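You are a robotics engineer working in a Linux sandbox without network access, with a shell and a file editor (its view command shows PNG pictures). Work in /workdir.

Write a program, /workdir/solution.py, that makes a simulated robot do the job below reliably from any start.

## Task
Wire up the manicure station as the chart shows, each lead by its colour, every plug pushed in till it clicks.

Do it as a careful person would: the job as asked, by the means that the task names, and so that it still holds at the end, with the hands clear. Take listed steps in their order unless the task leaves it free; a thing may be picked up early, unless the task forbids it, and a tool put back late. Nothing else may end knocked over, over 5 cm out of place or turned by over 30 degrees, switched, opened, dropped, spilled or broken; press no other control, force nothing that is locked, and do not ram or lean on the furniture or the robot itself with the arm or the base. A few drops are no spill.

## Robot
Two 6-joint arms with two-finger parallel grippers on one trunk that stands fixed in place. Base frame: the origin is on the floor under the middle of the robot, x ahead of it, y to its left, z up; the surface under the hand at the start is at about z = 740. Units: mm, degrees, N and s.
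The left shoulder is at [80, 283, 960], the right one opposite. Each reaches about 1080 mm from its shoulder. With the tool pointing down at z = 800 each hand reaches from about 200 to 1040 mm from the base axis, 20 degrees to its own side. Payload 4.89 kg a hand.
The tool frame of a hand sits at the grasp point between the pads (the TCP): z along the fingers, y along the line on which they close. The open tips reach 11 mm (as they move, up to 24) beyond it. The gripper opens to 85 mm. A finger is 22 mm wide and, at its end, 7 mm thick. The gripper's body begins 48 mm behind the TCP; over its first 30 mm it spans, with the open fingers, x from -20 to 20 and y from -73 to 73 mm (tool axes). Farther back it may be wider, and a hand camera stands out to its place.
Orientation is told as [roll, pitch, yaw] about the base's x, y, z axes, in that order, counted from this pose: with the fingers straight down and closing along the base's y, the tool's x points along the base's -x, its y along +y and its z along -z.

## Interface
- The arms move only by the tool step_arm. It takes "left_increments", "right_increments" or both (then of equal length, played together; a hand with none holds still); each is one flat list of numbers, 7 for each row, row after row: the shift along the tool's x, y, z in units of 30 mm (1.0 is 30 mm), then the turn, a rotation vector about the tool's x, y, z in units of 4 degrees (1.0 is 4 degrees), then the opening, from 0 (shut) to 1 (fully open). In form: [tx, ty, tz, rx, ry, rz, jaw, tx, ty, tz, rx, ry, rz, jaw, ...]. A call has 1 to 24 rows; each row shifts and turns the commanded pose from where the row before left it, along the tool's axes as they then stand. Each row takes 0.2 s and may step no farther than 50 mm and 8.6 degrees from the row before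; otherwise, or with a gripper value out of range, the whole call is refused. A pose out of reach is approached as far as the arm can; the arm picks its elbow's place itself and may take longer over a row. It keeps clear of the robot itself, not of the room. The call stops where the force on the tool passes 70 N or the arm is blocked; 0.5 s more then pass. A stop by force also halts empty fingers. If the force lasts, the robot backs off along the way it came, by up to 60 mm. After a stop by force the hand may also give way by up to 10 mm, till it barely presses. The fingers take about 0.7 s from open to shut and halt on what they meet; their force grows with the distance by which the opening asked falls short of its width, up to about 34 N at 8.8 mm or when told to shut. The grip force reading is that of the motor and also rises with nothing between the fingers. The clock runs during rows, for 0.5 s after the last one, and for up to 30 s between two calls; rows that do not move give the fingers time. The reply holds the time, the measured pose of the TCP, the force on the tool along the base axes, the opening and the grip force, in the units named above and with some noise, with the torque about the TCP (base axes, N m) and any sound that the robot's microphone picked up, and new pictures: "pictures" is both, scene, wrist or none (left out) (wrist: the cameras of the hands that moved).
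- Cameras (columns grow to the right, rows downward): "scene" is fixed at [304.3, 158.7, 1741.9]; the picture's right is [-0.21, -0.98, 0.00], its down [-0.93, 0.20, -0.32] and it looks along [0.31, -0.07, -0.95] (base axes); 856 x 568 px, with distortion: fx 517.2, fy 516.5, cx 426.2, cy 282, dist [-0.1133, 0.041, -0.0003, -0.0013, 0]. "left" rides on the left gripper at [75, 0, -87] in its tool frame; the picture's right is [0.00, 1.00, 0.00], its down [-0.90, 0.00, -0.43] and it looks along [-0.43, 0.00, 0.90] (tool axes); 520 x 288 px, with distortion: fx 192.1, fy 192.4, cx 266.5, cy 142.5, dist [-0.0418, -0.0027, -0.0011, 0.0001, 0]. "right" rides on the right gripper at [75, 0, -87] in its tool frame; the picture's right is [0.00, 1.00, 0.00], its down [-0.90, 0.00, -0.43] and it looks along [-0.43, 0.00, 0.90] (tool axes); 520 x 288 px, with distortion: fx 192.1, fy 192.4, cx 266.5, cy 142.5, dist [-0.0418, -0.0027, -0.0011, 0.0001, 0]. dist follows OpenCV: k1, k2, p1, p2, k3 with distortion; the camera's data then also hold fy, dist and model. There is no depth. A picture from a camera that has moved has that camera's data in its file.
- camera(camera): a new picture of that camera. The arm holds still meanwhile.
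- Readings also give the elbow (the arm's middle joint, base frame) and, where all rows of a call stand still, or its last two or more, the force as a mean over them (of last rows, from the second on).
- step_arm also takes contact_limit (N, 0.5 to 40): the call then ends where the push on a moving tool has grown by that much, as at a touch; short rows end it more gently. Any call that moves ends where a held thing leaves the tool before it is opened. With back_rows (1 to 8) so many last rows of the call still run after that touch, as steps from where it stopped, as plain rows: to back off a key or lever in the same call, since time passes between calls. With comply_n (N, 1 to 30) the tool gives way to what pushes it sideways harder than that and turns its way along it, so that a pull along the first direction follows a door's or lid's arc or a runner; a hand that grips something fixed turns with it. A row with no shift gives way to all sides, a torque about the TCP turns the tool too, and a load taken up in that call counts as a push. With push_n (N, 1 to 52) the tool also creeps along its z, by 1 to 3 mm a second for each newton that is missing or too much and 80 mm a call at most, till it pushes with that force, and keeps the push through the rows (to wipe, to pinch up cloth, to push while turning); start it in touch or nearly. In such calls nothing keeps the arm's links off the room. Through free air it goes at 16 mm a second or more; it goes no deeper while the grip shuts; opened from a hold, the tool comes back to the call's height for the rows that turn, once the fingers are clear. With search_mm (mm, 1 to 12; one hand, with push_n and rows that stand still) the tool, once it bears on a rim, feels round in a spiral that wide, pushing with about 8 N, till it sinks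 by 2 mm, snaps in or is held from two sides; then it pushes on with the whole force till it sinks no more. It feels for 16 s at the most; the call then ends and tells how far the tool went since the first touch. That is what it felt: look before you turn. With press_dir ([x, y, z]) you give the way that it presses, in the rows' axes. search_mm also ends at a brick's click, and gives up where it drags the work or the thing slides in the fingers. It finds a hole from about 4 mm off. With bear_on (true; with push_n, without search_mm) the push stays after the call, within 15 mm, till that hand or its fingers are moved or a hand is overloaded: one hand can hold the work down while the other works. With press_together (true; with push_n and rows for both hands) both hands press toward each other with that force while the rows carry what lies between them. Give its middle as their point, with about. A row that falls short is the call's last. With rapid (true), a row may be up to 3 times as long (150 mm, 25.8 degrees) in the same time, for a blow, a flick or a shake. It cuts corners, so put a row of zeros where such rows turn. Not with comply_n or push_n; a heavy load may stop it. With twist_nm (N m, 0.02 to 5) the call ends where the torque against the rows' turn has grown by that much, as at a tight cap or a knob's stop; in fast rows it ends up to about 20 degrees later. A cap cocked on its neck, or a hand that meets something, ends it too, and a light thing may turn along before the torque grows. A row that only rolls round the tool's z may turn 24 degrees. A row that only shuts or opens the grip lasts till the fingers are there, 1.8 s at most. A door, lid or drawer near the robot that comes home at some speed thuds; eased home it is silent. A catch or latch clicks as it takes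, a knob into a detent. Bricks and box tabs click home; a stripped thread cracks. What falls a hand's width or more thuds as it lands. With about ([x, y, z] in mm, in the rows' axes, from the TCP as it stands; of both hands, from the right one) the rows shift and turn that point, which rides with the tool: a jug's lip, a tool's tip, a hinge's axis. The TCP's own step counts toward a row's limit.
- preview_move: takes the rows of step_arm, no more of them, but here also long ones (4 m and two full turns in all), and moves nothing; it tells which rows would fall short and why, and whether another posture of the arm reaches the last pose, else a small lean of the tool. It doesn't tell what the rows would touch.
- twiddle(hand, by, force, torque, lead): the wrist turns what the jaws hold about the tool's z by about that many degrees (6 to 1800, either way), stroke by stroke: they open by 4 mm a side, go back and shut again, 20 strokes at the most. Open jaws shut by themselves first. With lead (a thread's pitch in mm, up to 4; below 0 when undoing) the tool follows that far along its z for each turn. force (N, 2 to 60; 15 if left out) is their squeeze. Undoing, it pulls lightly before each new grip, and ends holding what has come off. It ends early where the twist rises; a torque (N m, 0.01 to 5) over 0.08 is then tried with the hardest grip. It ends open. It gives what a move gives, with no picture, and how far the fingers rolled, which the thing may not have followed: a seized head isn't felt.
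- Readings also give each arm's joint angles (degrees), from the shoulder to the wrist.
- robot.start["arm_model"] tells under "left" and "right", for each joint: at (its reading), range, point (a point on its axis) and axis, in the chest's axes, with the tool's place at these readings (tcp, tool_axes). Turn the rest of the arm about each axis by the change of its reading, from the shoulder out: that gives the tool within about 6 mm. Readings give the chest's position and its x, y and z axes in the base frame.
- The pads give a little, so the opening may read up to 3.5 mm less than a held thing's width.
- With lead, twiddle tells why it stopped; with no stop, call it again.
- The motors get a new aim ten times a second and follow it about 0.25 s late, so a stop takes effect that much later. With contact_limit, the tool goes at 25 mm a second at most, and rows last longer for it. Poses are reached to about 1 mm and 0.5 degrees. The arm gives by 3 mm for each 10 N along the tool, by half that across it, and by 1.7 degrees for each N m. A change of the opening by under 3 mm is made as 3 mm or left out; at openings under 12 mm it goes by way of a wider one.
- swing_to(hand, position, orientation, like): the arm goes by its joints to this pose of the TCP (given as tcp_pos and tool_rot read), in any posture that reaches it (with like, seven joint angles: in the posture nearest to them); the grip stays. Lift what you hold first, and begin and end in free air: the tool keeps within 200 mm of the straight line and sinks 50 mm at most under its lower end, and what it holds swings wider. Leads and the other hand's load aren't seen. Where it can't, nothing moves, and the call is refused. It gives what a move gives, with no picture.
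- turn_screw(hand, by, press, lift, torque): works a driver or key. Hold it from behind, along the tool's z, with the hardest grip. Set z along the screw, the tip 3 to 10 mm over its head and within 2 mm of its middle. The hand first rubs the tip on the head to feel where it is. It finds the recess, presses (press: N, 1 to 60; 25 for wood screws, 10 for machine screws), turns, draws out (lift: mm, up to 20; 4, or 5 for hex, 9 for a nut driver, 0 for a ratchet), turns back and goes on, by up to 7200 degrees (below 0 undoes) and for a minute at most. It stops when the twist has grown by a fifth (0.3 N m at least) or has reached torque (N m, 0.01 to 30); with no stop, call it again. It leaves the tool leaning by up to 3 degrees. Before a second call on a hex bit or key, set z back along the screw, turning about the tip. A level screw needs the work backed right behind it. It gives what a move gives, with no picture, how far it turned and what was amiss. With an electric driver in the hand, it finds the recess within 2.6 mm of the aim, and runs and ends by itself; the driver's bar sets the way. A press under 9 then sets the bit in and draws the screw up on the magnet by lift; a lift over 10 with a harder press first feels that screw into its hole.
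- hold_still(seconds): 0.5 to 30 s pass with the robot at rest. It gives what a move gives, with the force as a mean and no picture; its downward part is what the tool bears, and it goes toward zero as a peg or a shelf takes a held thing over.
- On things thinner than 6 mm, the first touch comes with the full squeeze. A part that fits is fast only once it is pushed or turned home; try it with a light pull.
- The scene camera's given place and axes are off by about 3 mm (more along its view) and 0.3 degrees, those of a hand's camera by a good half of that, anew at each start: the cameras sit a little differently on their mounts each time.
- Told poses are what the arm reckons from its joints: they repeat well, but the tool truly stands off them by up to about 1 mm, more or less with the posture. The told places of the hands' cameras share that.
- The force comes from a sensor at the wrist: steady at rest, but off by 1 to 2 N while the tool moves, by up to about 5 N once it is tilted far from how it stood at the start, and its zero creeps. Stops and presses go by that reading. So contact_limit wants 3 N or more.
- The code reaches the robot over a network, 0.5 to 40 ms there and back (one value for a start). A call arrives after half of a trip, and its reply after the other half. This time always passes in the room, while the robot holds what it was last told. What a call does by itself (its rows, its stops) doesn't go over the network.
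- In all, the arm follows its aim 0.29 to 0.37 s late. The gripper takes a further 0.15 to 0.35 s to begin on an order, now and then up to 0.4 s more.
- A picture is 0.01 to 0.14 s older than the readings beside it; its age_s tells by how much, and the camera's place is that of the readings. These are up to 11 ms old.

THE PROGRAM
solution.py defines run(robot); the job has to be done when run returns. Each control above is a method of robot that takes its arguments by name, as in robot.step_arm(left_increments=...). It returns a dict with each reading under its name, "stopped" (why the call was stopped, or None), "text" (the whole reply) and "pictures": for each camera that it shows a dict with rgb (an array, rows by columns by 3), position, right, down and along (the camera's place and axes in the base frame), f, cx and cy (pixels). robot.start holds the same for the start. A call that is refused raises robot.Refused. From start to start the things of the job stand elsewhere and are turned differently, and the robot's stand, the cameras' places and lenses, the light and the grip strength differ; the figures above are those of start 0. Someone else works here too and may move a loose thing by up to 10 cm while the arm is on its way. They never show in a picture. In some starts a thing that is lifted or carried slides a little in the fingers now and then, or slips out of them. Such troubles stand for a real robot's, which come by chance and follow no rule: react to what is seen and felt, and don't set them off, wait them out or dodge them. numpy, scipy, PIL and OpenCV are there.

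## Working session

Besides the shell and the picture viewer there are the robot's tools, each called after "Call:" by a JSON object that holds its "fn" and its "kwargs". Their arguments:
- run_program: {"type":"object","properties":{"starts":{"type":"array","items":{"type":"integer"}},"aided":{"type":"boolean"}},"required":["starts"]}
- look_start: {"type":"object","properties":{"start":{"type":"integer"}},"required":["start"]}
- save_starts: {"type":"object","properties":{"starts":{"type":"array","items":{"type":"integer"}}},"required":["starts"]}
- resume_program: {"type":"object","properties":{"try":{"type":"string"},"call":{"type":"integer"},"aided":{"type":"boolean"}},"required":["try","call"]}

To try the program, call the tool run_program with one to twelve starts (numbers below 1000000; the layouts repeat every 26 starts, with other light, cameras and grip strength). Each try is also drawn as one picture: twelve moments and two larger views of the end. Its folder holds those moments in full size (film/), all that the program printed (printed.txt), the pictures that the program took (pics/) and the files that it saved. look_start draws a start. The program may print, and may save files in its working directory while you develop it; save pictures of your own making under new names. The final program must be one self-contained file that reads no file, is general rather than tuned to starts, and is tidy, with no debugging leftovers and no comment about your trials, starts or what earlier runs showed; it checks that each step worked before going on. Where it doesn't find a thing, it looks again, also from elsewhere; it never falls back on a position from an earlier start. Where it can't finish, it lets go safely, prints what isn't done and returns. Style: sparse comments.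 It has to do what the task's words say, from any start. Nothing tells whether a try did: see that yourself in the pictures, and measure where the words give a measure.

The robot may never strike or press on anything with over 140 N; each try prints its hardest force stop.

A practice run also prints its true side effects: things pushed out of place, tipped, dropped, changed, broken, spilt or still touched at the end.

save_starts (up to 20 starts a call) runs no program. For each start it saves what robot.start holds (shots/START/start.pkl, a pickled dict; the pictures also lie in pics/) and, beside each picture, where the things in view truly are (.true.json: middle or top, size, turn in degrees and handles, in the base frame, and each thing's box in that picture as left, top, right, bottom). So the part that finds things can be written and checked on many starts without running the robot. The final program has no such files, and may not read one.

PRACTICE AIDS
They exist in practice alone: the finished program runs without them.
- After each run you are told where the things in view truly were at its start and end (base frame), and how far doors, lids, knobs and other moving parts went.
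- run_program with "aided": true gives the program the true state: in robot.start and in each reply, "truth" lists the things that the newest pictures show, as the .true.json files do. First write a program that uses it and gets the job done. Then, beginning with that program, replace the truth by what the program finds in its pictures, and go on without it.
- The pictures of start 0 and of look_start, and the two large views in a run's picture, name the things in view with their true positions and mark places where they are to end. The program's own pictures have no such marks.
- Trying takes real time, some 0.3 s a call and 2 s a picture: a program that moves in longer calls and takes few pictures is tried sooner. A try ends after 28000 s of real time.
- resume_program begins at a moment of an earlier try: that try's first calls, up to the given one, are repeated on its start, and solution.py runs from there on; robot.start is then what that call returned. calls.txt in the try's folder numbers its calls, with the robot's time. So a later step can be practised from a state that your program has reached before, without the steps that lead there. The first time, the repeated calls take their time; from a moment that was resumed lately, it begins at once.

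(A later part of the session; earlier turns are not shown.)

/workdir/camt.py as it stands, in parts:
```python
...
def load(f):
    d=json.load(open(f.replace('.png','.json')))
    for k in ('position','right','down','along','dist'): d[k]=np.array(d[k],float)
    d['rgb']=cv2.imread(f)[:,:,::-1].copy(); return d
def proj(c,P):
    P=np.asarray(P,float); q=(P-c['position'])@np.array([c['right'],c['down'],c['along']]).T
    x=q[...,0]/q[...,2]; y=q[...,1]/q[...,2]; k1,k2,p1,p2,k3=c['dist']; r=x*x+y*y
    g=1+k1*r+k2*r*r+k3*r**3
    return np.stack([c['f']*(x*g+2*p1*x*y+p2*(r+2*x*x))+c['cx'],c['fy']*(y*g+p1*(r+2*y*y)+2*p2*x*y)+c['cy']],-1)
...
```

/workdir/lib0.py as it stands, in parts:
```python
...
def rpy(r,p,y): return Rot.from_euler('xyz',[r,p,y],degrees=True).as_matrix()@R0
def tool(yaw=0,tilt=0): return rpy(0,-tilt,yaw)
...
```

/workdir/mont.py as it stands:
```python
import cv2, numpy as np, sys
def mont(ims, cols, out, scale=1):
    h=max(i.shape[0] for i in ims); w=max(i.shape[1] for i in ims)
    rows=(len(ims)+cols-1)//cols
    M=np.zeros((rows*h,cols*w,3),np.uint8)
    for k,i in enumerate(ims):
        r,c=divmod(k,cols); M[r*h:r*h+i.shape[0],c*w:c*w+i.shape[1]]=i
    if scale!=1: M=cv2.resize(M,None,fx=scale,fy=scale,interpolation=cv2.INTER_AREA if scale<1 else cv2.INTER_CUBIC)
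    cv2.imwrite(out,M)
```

```bash
cd /workdir
python3 - <<'E'
from camt import *
import pickle
from lib0 import rpy
acc=[];P=[];A=[]
for s in range(40):
    d=pickle.load(open(f'shots/{s}/start.pkl','rb'))
    for h in ('left','right'):
        c=d['pictures'][h]; R=rpy(*d[h+'_tool_rot'])
        P.append(R.T@(c['position']-d[h+'_tcp_pos'])); A.append(np.array([c['right'],c['down'],c['along']])@R)
        g=c['rgb'].mean(2); acc.append(g/np.median(g[:150]))
P=np.array(P);print(P.mean(0),P.std(0),np.mean(A,0),np.std(A,0))
m=np.median(acc,0); np.save('v/meangrip.npy',m)
c=dict(c); c['position']=P.mean(0); c['right'],c['down'],c['along']=np.mean(A,0)
im=cv2.resize(np.clip(m**.6*220,0,255).astype(np.uint8),None,fx=6,fy=6,interpolation=cv2.INTER_CUBIC); im=cv2.cvtColor(im,cv2.COLOR_GRAY2BGR)
for y in (-42.6,42.6,-49.6,49.6):
    q=proj(c,[[-11,y,11],[11,y,11],[11,y,-26.5],[-11,y,-26.5]])
    cv2.polylines(im,[((q+.5)*6-.5).round().astype(np.int32)],True,(0,0,255) if abs(y)<45 else (0,255,0),1)
cv2.imwrite('v/a.png',im[155*6:,140*6:400*6][::-1,::-1])
E
```

```text
[ 7.49661536e+01  2.49100105e-02 -8.65756276e+01] [0.54360298 0.4977531  0.57424696] [[-9.69330408e-07  1.00000051e+00  2.01847172e-05]
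 [-9.02619449e-01  1.29365272e-05 -4.30437715e-01]
 [-4.30436355e-01 -2.34447822e-05  9.02620583e-01]] [[1.17895392e-03 1.81922371e-06 9.36568830e-04]
 [4.09968880e-04 1.12679101e-03 8.48946476e-04]
 [8.49806316e-04 1.00558777e-03 4.12139644e-04]]
```

View /workdir/v/a.png

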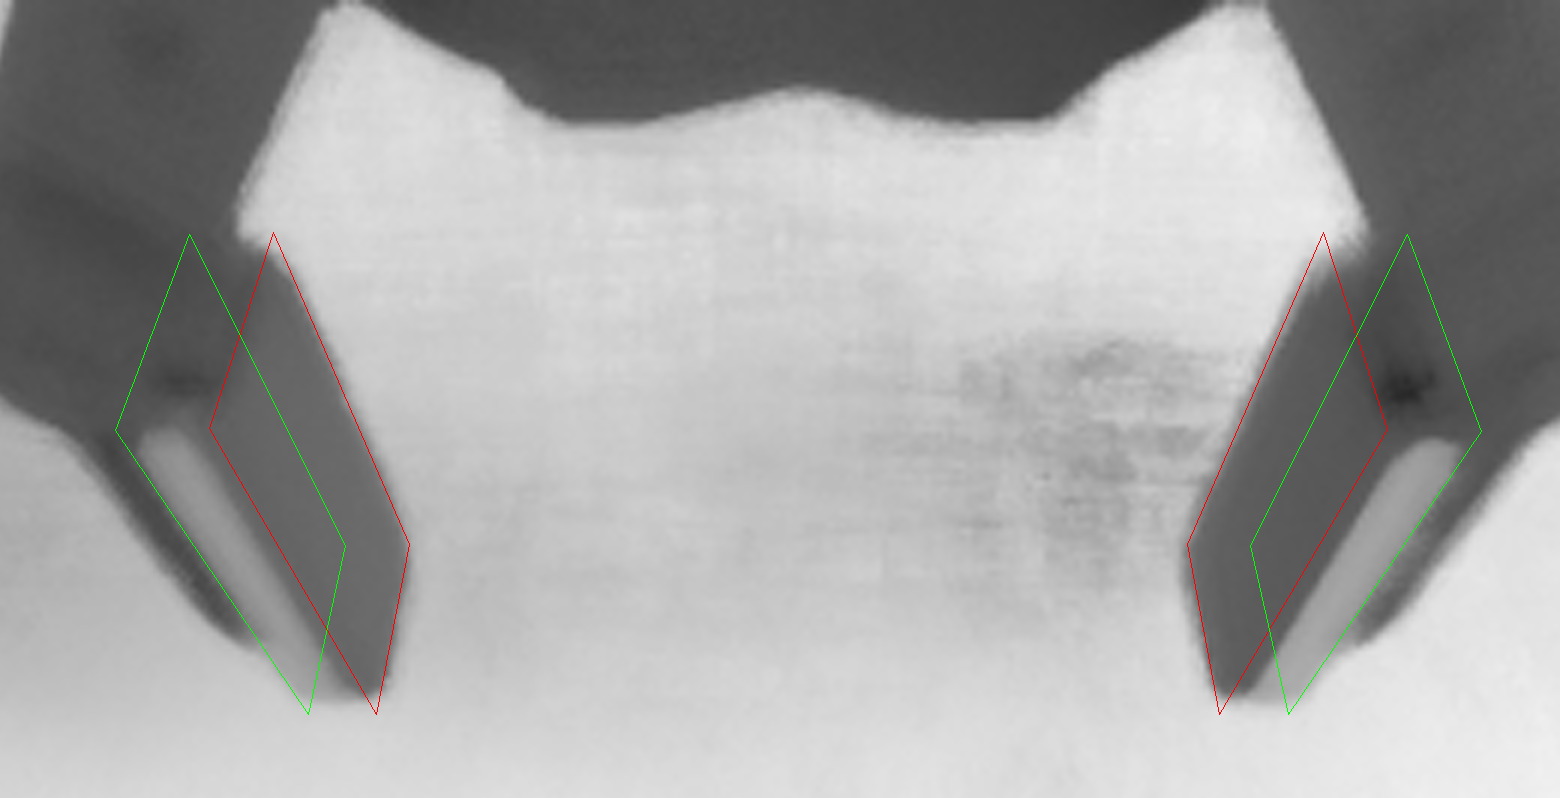

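```bash
cd /workdir; mkdir -p src; cat > src/a_geom.py <<'E'
"""Wire up the manicure station: five leads, ten plugs, each pushed in till it clicks."""
from collections import namedtuple
from dataclasses import dataclass

import cv2
import numpy as np
from scipy import ndimage, optimize
from scipy.spatial.transform import Rotation

TABLE = 740.0
UP = np.array([0.0, 0.0, 1.0])
FINGERS_DOWN = np.diag([-1.0, 1.0, -1.0])
FULL_OPENING = 85.0
PAD_HALF = 11.0


def heading(yaw):
    return np.array([np.cos(np.radians(yaw)), np.sin(np.radians(yaw)), 0.0])


def frame(yaw):
    """Rows: ahead, left and up for something that points along yaw."""
    return np.array([heading(yaw), heading(yaw + 90), UP])


def orientation(roll, pitch, yaw):
    return Rotation.from_euler("xyz", [roll, pitch, yaw], degrees=True).as_matrix() @ FINGERS_DOWN


def wrap(angle):
    return (angle + 180) % 360 - 180


def corners(xs, ys, zs):
    return np.array([[x, y, z] for x in xs for y in ys for z in zs], float)


def tip_reach(opening):
    """How far the finger tips stand beyond the TCP."""
    return np.sqrt(57.0 ** 2 - (opening / 2 - 5) ** 2) - 32.6


class View:
    """A picture together with the camera that took it."""

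    def __init__(self, picture, tcp=None, tool=None, opening=FULL_OPENING, shift=(0, 0, 0)):
        self.rgb = np.asarray(picture["rgb"], np.float32)
        self.axes = np.array([picture[k] for k in ("right", "down", "along")], float)
        self.position = np.asarray(picture["position"], float) + np.asarray(shift) @ self.axes
        self.focal = np.array([picture["f"], picture.get("fy", picture["f"])])
        self.centre = np.array([picture["cx"], picture["cy"]])
        self.dist = np.asarray(picture.get("dist", np.zeros(5)), float)
        self.tcp, self.tool, self.opening = tcp, tool, opening
        self.grey = self.rgb.mean(2)
        self.clear = self._clear_of_gripper()
        self.paper = self._table_colour()

    def project(self, points):
        q = (np.asarray(points) - self.position) @ self.axes.T
        depth = np.maximum(q[..., 2], 1.0)
        x, y = np.clip(q[..., 0] / depth, -1.9, 1.9), np.clip(q[..., 1] / depth, -1.2, 1.2)
        k1, k2, p1, p2, k3 = self.dist
        r = x * x + y * y
        radial = 1 + r * (k1 + r * (k2 + r * k3))
        u = x * radial + 2 * p1 * x * y + p2 * (r + 2 * x * x)
        v = y * radial + p1 * (r + 2 * y * y) + 2 * p2 * x * y
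        return np.stack([u, v], -1) * self.focal + self.centre

    def from_tool(self, points):
        return self.tcp + np.asarray(points) @ self.tool.T

    def sample(self, image, points):
        return read_pixels(image, self.project(points))

    def _clear_of_gripper(self):
        clear = np.ones(self.grey.shape, np.uint8)
        if self.tcp is not None:
            half, tip = self.opening / 2, tip_reach(self.opening)
            for side in (-1, 1):
                pad = np.vstack([corners((-11, 11), (half, half + 7), (tip, tip - 38)),
                                 corners((-11, 11), (half + 15,), (tip - 10, tip - 38))])
                link = np.vstack([corners((-19, 19), (half + 8, half + 30), (tip - 36,)),
                                  corners((-19, 19), (10, half * 0.3 + 62), (-66,))])
                palm = corners((-17, 20), (0, 30), (-46, -66))
                for part in (pad, link, palm):
                    outline = self.project(self.from_tool(part * [1, side, 1]))
                    cv2.fillConvexPoly(clear, cv2.convexHull(outline.round().astype(np.int32)), 0)
            clear = cv2.erode(clear, np.ones((5, 5), np.uint8))
        return clear.astype(np.float32)

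    def _table_colour(self):
        """The commonest light, slightly warm colour: the table top."""
        pixels = cv2.blur(self.rgb, (5, 5))[::3, ::3][self.clear[::3, ::3] > 0] + 1
        pixels = pixels[pixels.mean(1) > 0.55 * np.percentile(pixels.mean(1), 90)]
        tint = np.log(pixels[:, [0, 2]] / pixels[:, [1]])
        counts, *edges = np.histogram2d(*tint.T, bins=(40, 50), range=((-0.2, 0.3), (-0.55, 0.05)))
        peak = np.unravel_index(ndimage.gaussian_filter(counts, 1.5).argmax(), counts.shape)
        near = np.linalg.norm(tint - [e[i] + 0.006 for e, i in zip(edges, peak)], axis=1) < 0.05
        return np.median(pixels[near] if near.any() else pixels, 0)


def read_pixels(image, pixels):
    flat = np.asarray(pixels, np.float32).reshape(-1, 2)
    grid = np.zeros((-(-len(flat) // 512) * 512, 2), np.float32)
    grid[:len(flat)] = flat
    values = cv2.remap(image, grid.reshape(-1, 512, 2), None, cv2.INTER_LINEAR)
    return values.reshape(len(grid), -1)[:len(flat)].reshape(pixels.shape[:-1] + image.shape[2:])


def finger_edges(view):
    """Points on the outline of the open pads, in the tool frame, with their edge's direction."""
    half = view.opening / 2
    edges = (((-11, half + EDGE[0], -18), (-11, half + EDGE[0], 6), 10),
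             ((-7, half + EDGE[1], 11), (6, half + EDGE[1], 11), 7),
             ((11, half + 1.5, EDGE[2]), (11, half + 4, EDGE[2]), 4))
    for side in (-1, 1):
        for start, end, count in edges:
            start, end = np.array(start) * [1, side, 1], np.array(end) * [1, side, 1]
            for share in np.linspace(0, 1, count):
                yield start + share * (end - start), end - start


EDGE = [0.0, 0.0, 10.0]


def camera_shift(views):
    """Where a hand camera truly sits, in its own axes, from the outline of the open fingers."""
    steps = np.arange(-9, 9.1, 0.25)
    rows = []
    for view in views:
        for point, direction in finger_edges(view):
            place = view.from_tool(point)
            pixel = view.project(place)
            tangent = view.project(view.from_tool(point + 0.01 * direction)) - pixel
            normal = np.array([tangent[1], -tangent[0]]) / np.linalg.norm(tangent)
            inside = view.project(view.from_tool([0, np.sign(point[1]) * (view.opening / 2 + 3), -10]))
            normal *= np.sign(normal @ (pixel - inside))
            slope = ndimage.gaussian_filter1d(read_pixels(view.grey, pixel + np.outer(steps, normal)), 3, order=1)
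            peak = np.argmax(slope)
            if 4 <= peak < len(steps) - 4 and slope[peak] > 0.02 * view.paper.mean():
                top = np.maximum(slope[peak - 4:peak + 5] - 0.6 * slope[peak], 0)
                moves = [normal @ (view.project(place - axis) - pixel) for axis in view.axes]
                rows.append(moves + [top @ steps[peak - 4:peak + 5] / top.sum()])
    if len(rows) < 20:
        return np.zeros(3)
    rows = np.array(rows)
    fit = optimize.least_squares(lambda s: np.append(rows[:, :3] @ s - rows[:, 3], s / 5), np.zeros(3),
                                 loss="soft_l1", f_scale=0.25)
    camera_shift.res = (rows[:, :3] @ fit.x - rows[:, 3])
    return fit.x
E
cat > dev.py <<'E'
import sys,glob,json,pickle,re,os
import numpy as np, cv2
from mont import mont
def build(): return '\n\n'.join(open(f).read() for f in sorted(glob.glob('/workdir/src/[a-y]_*.py')))
exec(compile(build(),'built','exec'))
from camt import load
def run007(s,cal=True):
    d=f'/workdir/runs/007_start{s}'; fs=[f for f in sorted(glob.glob(d+'/pics/*.png')) if not os.path.basename(f).startswith('000')]
    ls=[l for l in open(d+'/printed.txt') if l.startswith(' t ')]; out={'left':[],'right':[]}
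    for f,l in zip(fs,ls):
        p=np.array(re.search(r' p \[(.*?)\]',l)[1].split(),float); r=eval(re.search(r'rot (\[.*?\])',l)[1]); w=float(re.search(r' w (\S+)',l)[1])
        out['left' if 'left' in f else 'right'].append((load(f),p,orientation(*r),w))
    V={}
    for h in out:
        sh=camera_shift([View(*a) for a in out[h][:3]]) if cal else np.zeros(3)
        V[h]=[View(*a,sh) for a in out[h]]
    return V
S007=[1,2,4,5,6,7,8,9,10,11,12]
def bgr(a): return np.clip(a,0,255).astype(np.uint8)[:,:,::-1].copy()
E
python3 - <<'E'
from dev import *
np.set_printoptions(precision=2,suppress=True,linewidth=150)
V=[]
for s in range(40):
    d=pickle.load(open(f'shots/{s}/start.pkl','rb'))
    for h in ('left','right'): V.append(View(d['pictures'][h],np.array(d[h+'_tcp_pos']),orientation(*d[h+'_tool_rot']),d[h+'_grip_width']))
def ev(e):
    EDGE[:]=e; S=[];r=[]
    for v in V: S.append(camera_shift([v])); r.append(np.median(abs(camera_shift.res)))
    return np.array(S),np.median(r)
e=np.array([0,0,10.])
for it in range(3):
    S,r=ev(e); m=S.mean(0); print(e,m,S.std(0),r)
    J=np.array([(ev(e+.3*d)[0].mean(0)-m)/.3 for d in np.eye(3)]).T[1:]
    e=e-np.linalg.pinv(J)@m[1:]
S,r=ev(e);print(e,S.mean(0),S.std(0),r)
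for s in S007:
    U=run007(s,False)
    print(s,[(camera_shift(U[h][:3]),camera_shift(U[h][3:])) for h in U][0],V[2*s].paper, S[2*s])
ims=[]
for v in (V[0],U['left'][4]):
    a=bgr(v.rgb*1.5); a[cv2.Canny((v.clear*255).astype(np.uint8),50,100)>0]=(0,0,255); ims.append(a[::-1,::-1])
for f,p,r,w in (('006_start0/pics/094_left',None,None,12.8),('006_start0/pics/081_left',None,None,34.4)):
    c=load(f'runs/{f}.png'); A=np.array([c['right'],c['down'],c['along']]); R=(V[0].tool.T@V[0].axes.T@A).T; p=c['position']-R@V[0].tool.T@(V[0].position-V[0].tcp)
    v=View(c,p,R,w,S[0]); a=bgr(v.rgb*1.5); a[cv2.Canny((v.clear*255).astype(np.uint8),50,100)>0]=(0,0,255); ims.append(a[::-1,::-1])
mont(ims,2,'v/a.png',1.3)
E
```

```text
[ 0.  0. 10.] [ 0.27 -0.2  -0.19] [1.25 1.18 2.07] 0.41740288453516006
[-0.21  0.01  9.94] [ 0.28 -0.01 -0.02] [1.25 1.24 2.07] 0.4513787849099669
[-0.22  0.01  9.94] [0.27 0.   0.  ] [1.25 1.24 2.08] 0.4517768155921976
[-0.21  0.01  9.94] [0.27 0.   0.  ] [1.25 1.23 2.08] 0.4481263666180231
1 (array([-1.11, -1.27, -0.55]), array([-0.95, -1.4 ,  1.64])) [204.56 181.44 151.48] [-1.05 -0.88 -0.23]
2 (array([ 0.3 , -0.88,  1.43]), array([ 0.28, -0.48,  0.72])) [197.92 178.44 152.76] [ 0.16 -1.52  0.46]
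4 (array([ 0.6 ,  1.39, -0.26]), array([0.37, 0.66, 0.24])) [132.84 126.54 109.76] [ 0.42  1.87 -0.71]
5 (array([0.04, 1.22, 0.56]), array([0.48, 2.49, 1.4 ])) [148.12 137.04 120.28] [-0.14  1.15  0.87]
6 (array([-1.41, -1.15,  5.57]), array([-1.1 , -0.99,  6.13])) [175.2  158.06 127.44] [-1.66 -0.87  5.56]
7 (array([-1.13, -1.3 ,  0.66]), array([-1.06, -0.66,  1.79])) [169.44 167.88 150.12] [-0.71 -1.03  0.74]
8 (array([-1.23, -1.  , -1.28]), array([-0.96,  0.  , -1.11])) [162.6  148.44 122.4 ] [-1.08 -0.61 -1.15]
9 (array([1.64, 1.06, 2.4 ]), array([1.48, 0.85, 2.92])) [129.32 125.28 107.4 ] [1.85 0.68 2.52]
10 (array([0.15, 0.2 , 1.91]), array([0.62, 0.87, 2.52])) [138.92 130.78 115.64] [0.13 0.53 1.95]
11 (array([ 0.03,  1.46, -0.  ]), array([-0.12,  0.7 ,  2.32])) [134.12 133.08 119.96] [ 0.01  0.93 -0.36]
12 (array([-0.88, -0.06, -1.42]), array([-0.97,  0.39, -1.55])) [133.88 130.68 118.32] [-0.62 -0.4  -2.62]
```

View /workdir/v/a.png

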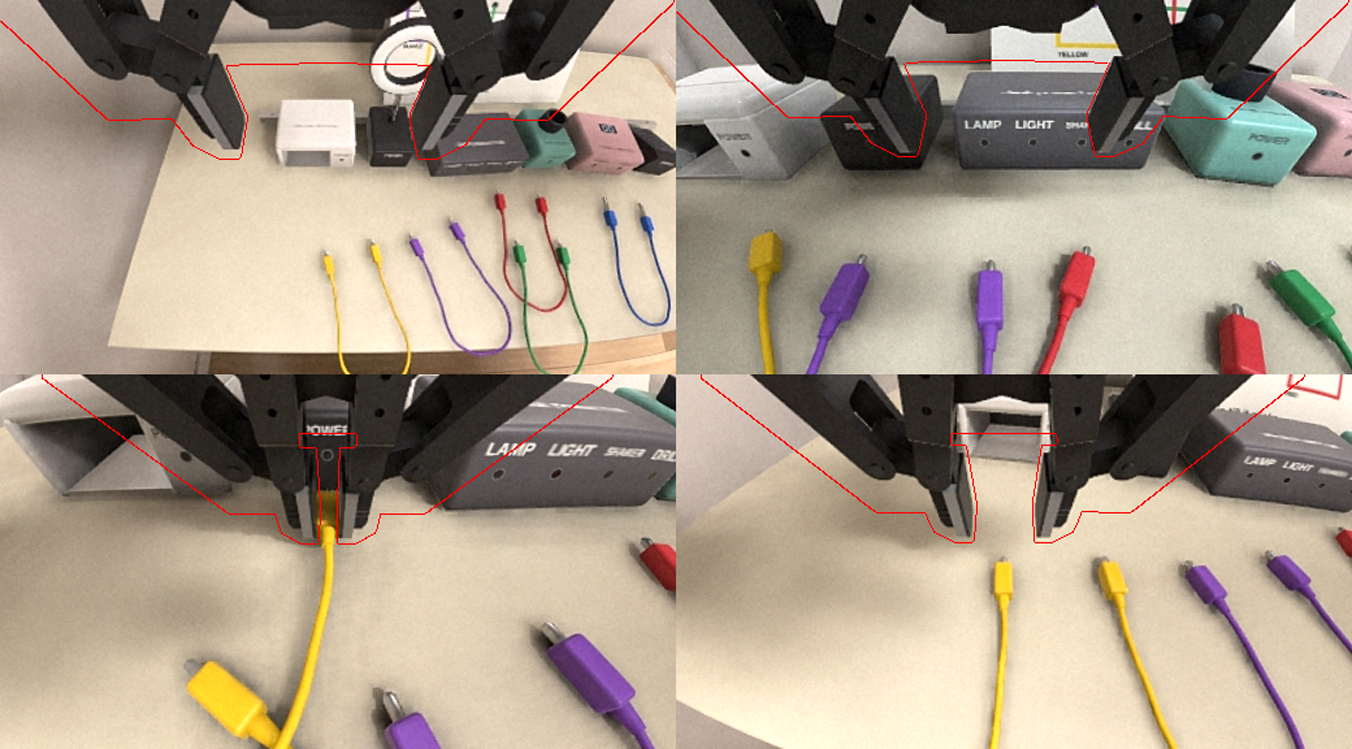

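```bash
cd /workdir; python3 - <<'E'
from dev import *
np.set_printoptions(precision=2,suppress=True,linewidth=170)
U=run007(6,False)
for h in U:
    print(h,np.array([v.tool.T@(v.position-v.tcp) for v in U[h]]).T)
R=[]
for s in S007:
    U=run007(s,False)
    for h in U:
        for v in U[h][:3]:
            camera_shift([v])
            if len(camera_shift.res)==42: R.append(camera_shift.res)
print(len(R));print(np.median(R,0).reshape(2,-1));print(np.std(R,0).reshape(2,-1))
E
```

```text
left [[ 74.83  74.63  74.51  74.97  75.31  74.87  74.65]
 [ -0.21  -0.05  -0.15  -0.17  -0.02  -0.12   0.03]
 [-87.02 -86.98 -87.06 -87.17 -86.67 -86.9  -86.91]]
right [[ 74.58  74.33  74.38  74.87  74.56  74.87  74.83]
 [  0.31  -0.09  -0.19   0.1    0.17   0.07   0.05]
 [-85.85 -86.11 -85.81 -86.   -85.96 -86.   -86.09]]
9
[[ 0.26  0.14  0.29  0.29  0.24  0.38  0.33  0.24  0.31  0.38 -0.09 -0.54 -0.7  -0.53 -0.71 -0.53 -0.65  1.23  1.12  1.09  0.88]
 [ 0.39  0.4   0.5   0.32  0.32  0.31  0.21  0.27  0.24  0.45  0.08 -0.28 -0.48 -0.57 -0.39 -0.47 -0.49  0.92  0.93  1.13  1.3 ]]
[[0.3  0.28 0.29 0.2  0.28 0.19 0.21 0.55 0.16 0.14 0.13 0.16 0.27 0.27 0.24 0.28 0.31 0.44 0.55 0.71 0.77]
 [0.45 0.4  0.36 1.26 2.29 2.12 1.27 0.36 0.55 0.31 0.24 0.31 0.3  0.28 0.29 0.35 0.31 0.6  0.61 0.59 1.88]]
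```

```bash
cd /workdir; python3 - <<'E'
import re
s=open('src/a_geom.py').read()
s=s.replace('''    edges = (((-11, half + EDGE[0], -18), (-11, half + EDGE[0], 6), 10),
             ((-7, half + EDGE[1], 11), (6, half + EDGE[1], 11), 7),
             ((11, half + 1.5, EDGE[2]), (11, half + 4, EDGE[2]), 4))''','''    edges = (((-11, half + EDGE[0], -18), (-11, half + EDGE[0], 6), 10),
             ((-5, half + EDGE[1], 11), (6, half + EDGE[1], 11), 7),
             ((11, half + 0.8, EDGE[2]), (11, half + 3, EDGE[2]), 5))''')
s=s.replace("moves + [top @ steps[peak - 4:peak + 5] / top.sum()])","moves + [top @ steps[peak - 4:peak + 5] / top.sum(), int(point[0] > -11) + int(point[0] == 11)])")
s=s.replace("camera_shift.res = (rows[:, :3] @ fit.x - rows[:, 3])","camera_shift.res = (rows[:, :3] @ fit.x - rows[:, 3]); camera_shift.k = rows[:, 4]")
s=s.replace('''corners((-19, 19), (half + 8, half + 30), (tip - 36,)),
                                  corners((-19, 19), (10, half * 0.3 + 62), (-66,))])
                palm = corners((-17, 20), (0, 30), (-46, -66))''','''corners((-14, 14), (half + 5, half + 30), (tip - 38,)),
                                  corners((-14, 16), (7 + half * 0.2, 56 + half * 0.3), (-66,))])
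                palm = corners((-17, 18), (0, 28), (-58, -70))''').replace("np.ones((5, 5), np.uint8))\n        return clear","np.ones((3, 3), np.uint8))\n        return clear")
open('src/a_geom.py','w').write(s)
from dev import *
np.set_printoptions(precision=2,suppress=True,linewidth=150)
V=[]
for s in range(40):
    d=pickle.load(open(f'shots/{s}/start.pkl','rb'))
    for h in ('left','right'): V.append(View(d['pictures'][h],np.array(d[h+'_tcp_pos']),orientation(*d[h+'_tool_rot']),d[h+'_grip_width']))
def ev(e):
    EDGE[:]=e; S=[];r=[];k=[]
    for v in V: S.append(camera_shift([v])); r+=list(camera_shift.res); k+=list(camera_shift.k)
    r=np.array(r);k=np.array(k);S=np.array(S)
    return np.r_[S.mean(0)[1:],[np.median(r[k==i]) for i in range(3)]],S,np.median(abs(r))
e=np.array([0,0,10.])
for it in range(3):
    m,S,r=ev(e)
    J=np.array([(ev(e+.3*d)[0]-m)/.3 for d in np.eye(3)]).T
    e=e-np.linalg.pinv(J)@m
m,S,r=ev(e);print(e,m,S.std(0),r)
D=[]
for s in S007:
    U=run007(s,False)
    for i,h in enumerate(U): D.append(camera_shift(U[h][:3])-S[2*s+i])
print(np.mean(D,0),np.std(D,0))
t=open('src/a_geom.py').read()
t=t.replace("half + EDGE[0]",f"half {e[0]:+.2f}".replace('+','+ ').replace('-','- ')).replace("half + EDGE[1]",f"half {e[1]:+.2f}".replace('+','+ ').replace('-','- ')).replace("EDGE[2]",f"{e[2]:.1f}").replace("EDGE = [0.0, 0.0, 10.0]\n\n\n","")
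t=t.replace(", int(point[0] > -11) + int(point[0] == 11)","").replace("    camera_shift.res = (rows[:, :3] @ fit.x - rows[:, 3]); camera_shift.k = rows[:, 4]\n","")
open('src/a_geom.py','w').write(t)
E
python3 - <<'E'
from dev import *
ims=[]
def face(v,c,yaw,W):
    us=np.arange(W,-W,-.2); vs=np.arange(85,-12,-.2)
    P=np.array([*c,740])+us[None,:,None]*heading(yaw+90)+vs[:,None,None]*UP
    a=bgr(255*(v.sample(v.rgb,P)/v.paper.mean()*.6)**.7)
    for u in range(-W,W+1,10): cv2.line(a,(int((W-u)*5),0),(int((W-u)*5),15 if u else 40),(0,0,255))
    for z in range(-10,86,10): cv2.line(a,(0,(85-z)*5),(15 if z else 40,(85-z)*5),(0,0,255))
    return a
U=run007(6); U9=run007(9); U7=run007(11)
r1=np.hstack([face(U['left'][6],(750,385),0,80),face(U['left'][5],(750,245),0,50),face(U['right'][6],(750,-322),0,50)])
r2=np.hstack([face(U9['right'][5],(750,-295),0,70),face(U7['right'][4],(849-54.8,-165+4.8),-5,50)])
U=run007(2)
r3=np.hstack([face(U['left'][3],(750,125),0,110)])
mont([r1,r2],1,'v/a.png',.9)
E
```

```text
[ 2.73 -2.18  4.52] [-0.06 -4.08 -0.36  5.78 -0.6 ] [1.73 2.3  4.76] 0.585830494952949
[ 0.05 -1.32  1.72] [1.62 2.99 5.58]
```

View /workdir/v/a.png

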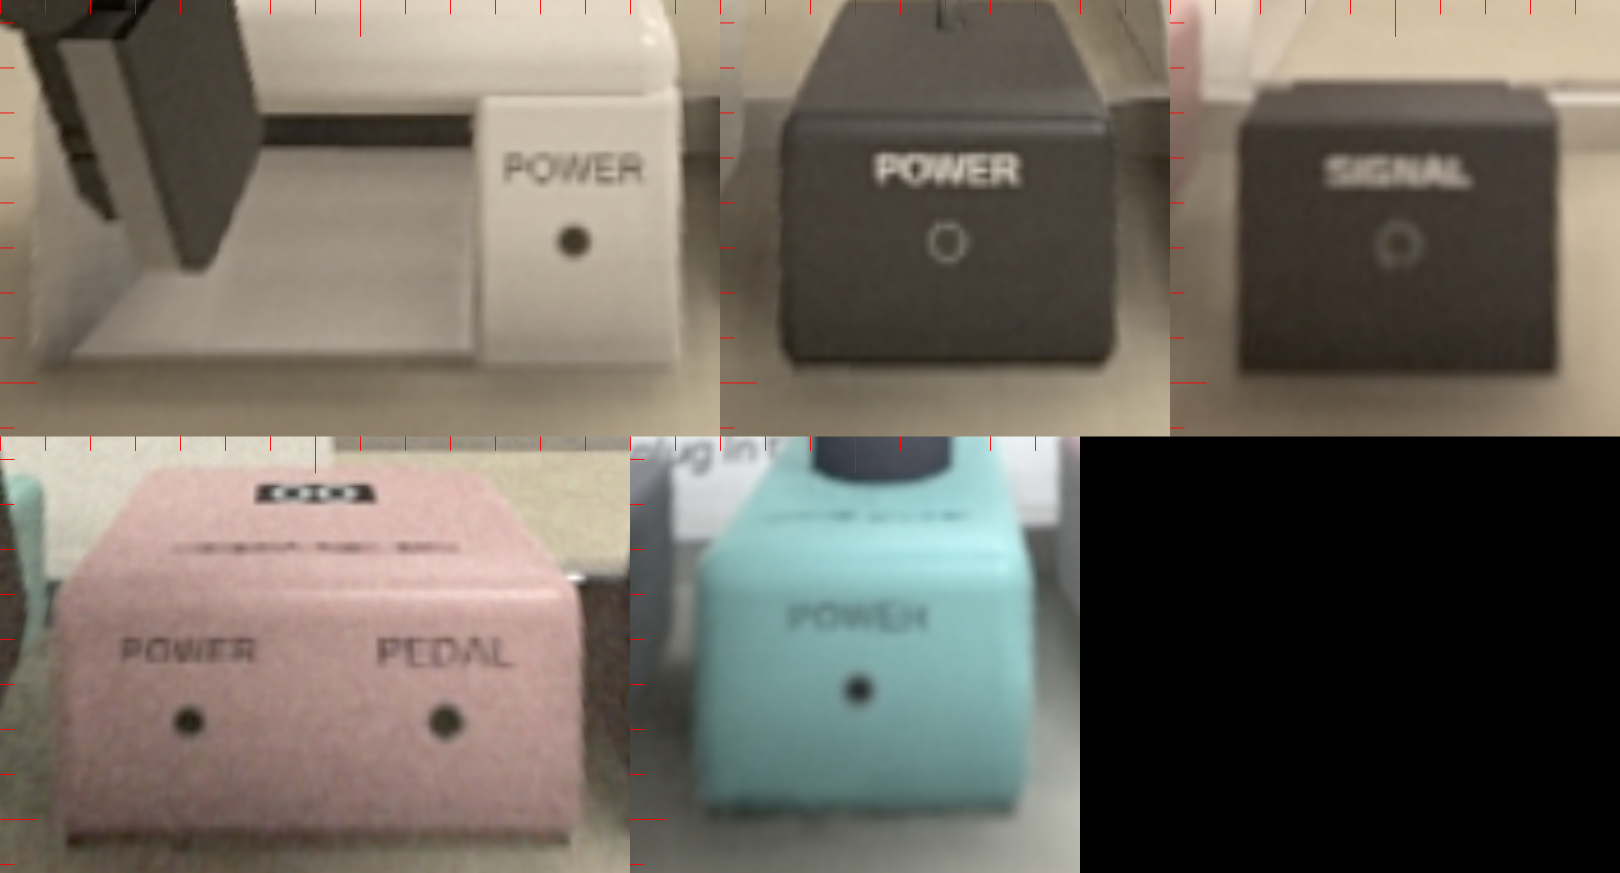

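```bash
cd /workdir; python3 - <<'E'
t=open('src/a_geom.py').read()
t=t.replace("half + 2.73","half").replace("half - 2.18, 11","half, 9.7").replace(", 4.5)",", 9.0)")
open('src/a_geom.py','w').write(t)
print(t[t.index('    edges = ((('):][:260])
from dev import *
np.set_printoptions(precision=2,suppress=True,linewidth=150)
V=[]
for s in range(40):
    d=pickle.load(open(f'shots/{s}/start.pkl','rb'))
    for h in ('left','right'): V.append(View(d['pictures'][h],np.array(d[h+'_tcp_pos']),orientation(*d[h+'_tool_rot']),d[h+'_grip_width']))
S=np.array([camera_shift([v]) for v in V]); print(S.mean(0),S.std(0))
D=[]
for s in S007:
    U=run007(s,False)
    for i,h in enumerate(U): D.append(camera_shift(U[h][:3])-S[2*s+i])
print(np.mean(D,0),np.std(D,0))
def face(v,c,yaw,W):
    us=np.arange(W,-W,-.2); vs=np.arange(85,-12,-.2)
    P=np.array([*c,740])+us[None,:,None]*heading(yaw+90)+vs[:,None,None]*UP
    a=bgr(255*(v.sample(v.rgb,P)/v.paper.mean()*.6)**.7)
    for u in range(-W,W+1,10): cv2.line(a,(int((W-u)*5),0),(int((W-u)*5),15 if u else 40),(0,0,255))
    for z in range(-10,86,10): cv2.line(a,(0,(85-z)*5),(15 if z else 40,(85-z)*5),(0,0,255))
    return a
U=run007(6); U9=run007(9); U7=run007(11); U12=run007(12)
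r1=np.hstack([face(U['left'][6],(750,385),0,80),face(U['left'][5],(750,245),0,50),face(U['right'][6],(750,-322),0,50)])
r2=np.hstack([face(U9['right'][5],(750,-295),0,70),face(U7['right'][4],(849-54.8,-165+4.8),-5,50)])
r3=np.hstack([face(U12['left'][3],(795,63),0,100),face(U12['right'][3],(795,63),0,80)])
mont([r1,r2,r3],1,'v/a.png',.8)
E
```

```text
    edges = (((-11, half, -18), (-11, half, 6), 10),
             ((-5, half, 9.7), (6, half, 9.7), 7),
             ((11, half + 0.8, 9.0), (11, half + 3, 9.0), 5))
    for side in (-1, 1):
        for start, end, count in edges:
            start, end = np.a
[ 0.26  0.08 -1.22] [1.25 1.22 2.02]
[-0.03  0.1   0.32] [0.22 0.86 0.76]
```

View /workdir/v/a.png

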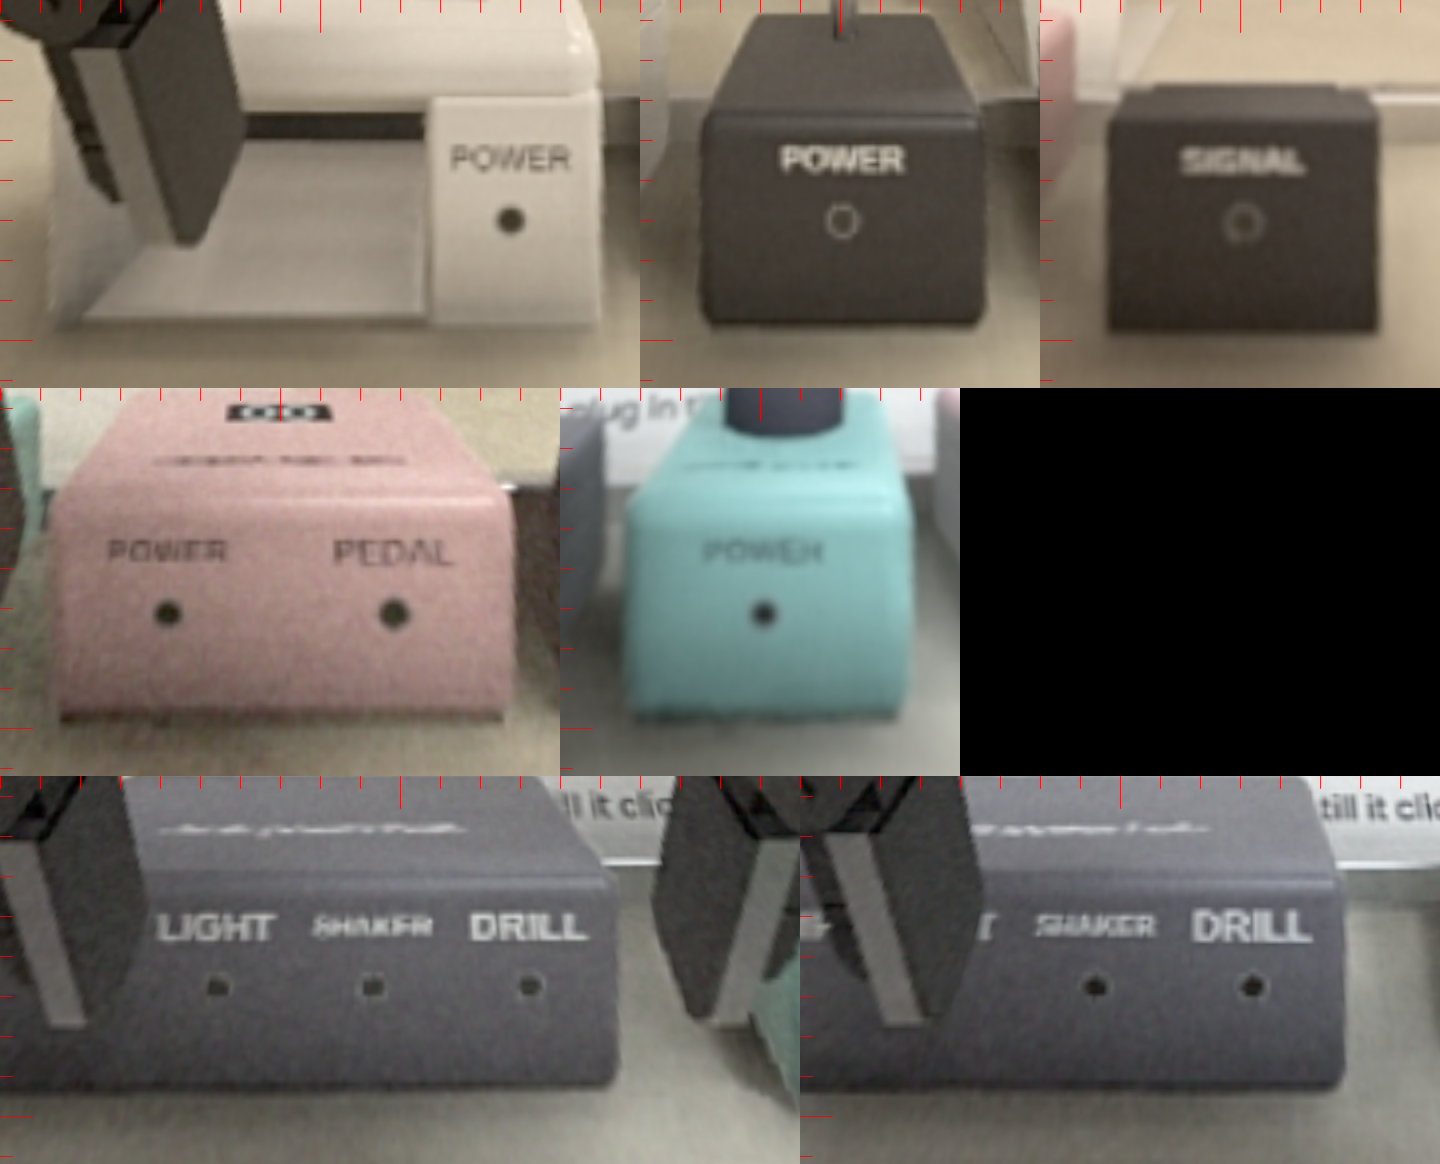

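```bash
cd /workdir; cat >> dev.py <<'E'
def truth(s):
    T={}
    for k in (s%26,s%26+26):
        for c in ['scene','left','right']:
            f=f'/workdir/shots/{k}/pics/000_{c}.true.json'
            if os.path.exists(f):
                for t in json.load(open(f))['things']: T[(t['name'],tuple(t['centre']))]=t
    return [t for t in T.values() if 'lead' not in t['name']]
E
sed -i 's/((-5, half, 9.7), (6, half, 9.7), 7)/((-5, half - 0.3, 10.5), (6, half - 0.3, 10.5), 7)/; s/half + 0.8, 9.0), (11, half + 3, 9.0)/half + 0.8, 9.3), (11, half + 3, 9.3)/' src/a_geom.py
python3 - <<'E'
from dev import *
np.set_printoptions(precision=2,suppress=True,linewidth=150)
from collections import defaultdict
C=defaultdict(list);S=[]
def feat(v,P):
    if v.sample(v.clear,P)<1: return
    c=(v.sample(v.rgb,P)+2)/v.paper; return [np.log(c[0]/c[1]),np.log(c[2]/c[1]),c.mean()]
for s in range(40):
    d=pickle.load(open(f'shots/{s}/start.pkl','rb'))
    V=[View(d['pictures'][h],np.array(d[h+'_tcp_pos']),orientation(*d[h+'_tool_rot']),d[h+'_grip_width']) for h in ('left','right')]
    S+=[camera_shift([v]) for v in V]
    if s in S007:
        U=run007(s); V+=U['left']+U['right']
    for t in truth(s):
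        P=np.array(t['centre']); e=heading(t['yaw']+90)
        if 'plug' in t['name']: Ps={'':P+UP*5-e*(10 if 'blue' in t['name'] else 0)}
        else: Ps={' top':np.array([*P[:2],min(t['foot_top_z'][1],816 if 'lamp' in t['name'] else 796)])-e*42,' face':np.array([*P[:2],757])-e*55+heading(t['yaw']+180)*(-48 if 'lamp' in t['name'] else 0)}
        for k,P in Ps.items():
          for v in V:
            f=feat(v,P)
            if f: C[t['name']+k].append(f)
    for v in V:
        for P in ([600,-470,740],[650,520,740]):
            f=feat(v,np.array(P))
            if f: C['table'].append(f)
print(np.mean(S,0))
for k in sorted(C): print(k,len(C[k]),*np.percentile(C[k],[5,50,95],axis=0).T)
E
```

```text
[ 0.25 -0.09 -0.07]
blue plug 320 [-0.57 -0.48 -0.28] [0.55 0.72 0.77] [0.41 0.63 0.78]
desk ring light face 46 [-0.03  0.01  0.07] [-0.08  0.02  0.06] [0.16 0.22 0.3 ]
desk ring light top 37 [-0.04 -0.01  0.03] [0.06 0.1  0.14] [0.24 0.29 0.43]
drill unit face 108 [0.17 0.19 0.21] [0.07 0.1  0.13] [0.55 0.71 0.99]
drill unit top 96 [0.13 0.17 0.2 ] [0.11 0.13 0.15] [0.8  0.98 1.42]
foot pedal face 37 [-0.03  0.01  0.07] [-0.04  0.05  0.08] [0.17 0.26 0.35]
foot pedal top 34 [-0.04 -0.    0.03] [0.03 0.11 0.16] [0.24 0.36 0.58]
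green plug 372 [-0.92 -0.79 -0.51] [-0.41 -0.36 -0.26] [0.38 0.53 0.64]
mini curing lamp face 45 [-0.02 -0.01  0.02] [0.02 0.05 0.08] [0.53 0.86 0.99]
mini curing lamp top 32 [-0.03 -0.02 -0.  ] [0.07 0.1  0.11] [0.88 1.17 1.25]
polish shaker face 62 [-0.4  -0.37 -0.33] [-0.    0.03  0.05] [0.47 0.59 0.81]
polish shaker top 53 [-0.41 -0.37 -0.31] [0.02 0.06 0.08] [0.62 0.88 1.2 ]
purple plug 347 [0.21 0.42 0.49] [0.47 0.87 0.96] [0.54 0.68 0.8 ]
red plug 363 [0.71 1.14 1.28] [0.05 0.17 0.24] [0.4  0.54 0.65]
table 168 [-0.02 -0.    0.01] [-0.02  0.    0.03] [0.84 1.08 1.31]
yellow plug 290 [0.07 0.15 0.18] [-1.5  -1.2  -0.32] [0.64 0.8  0.89]
```

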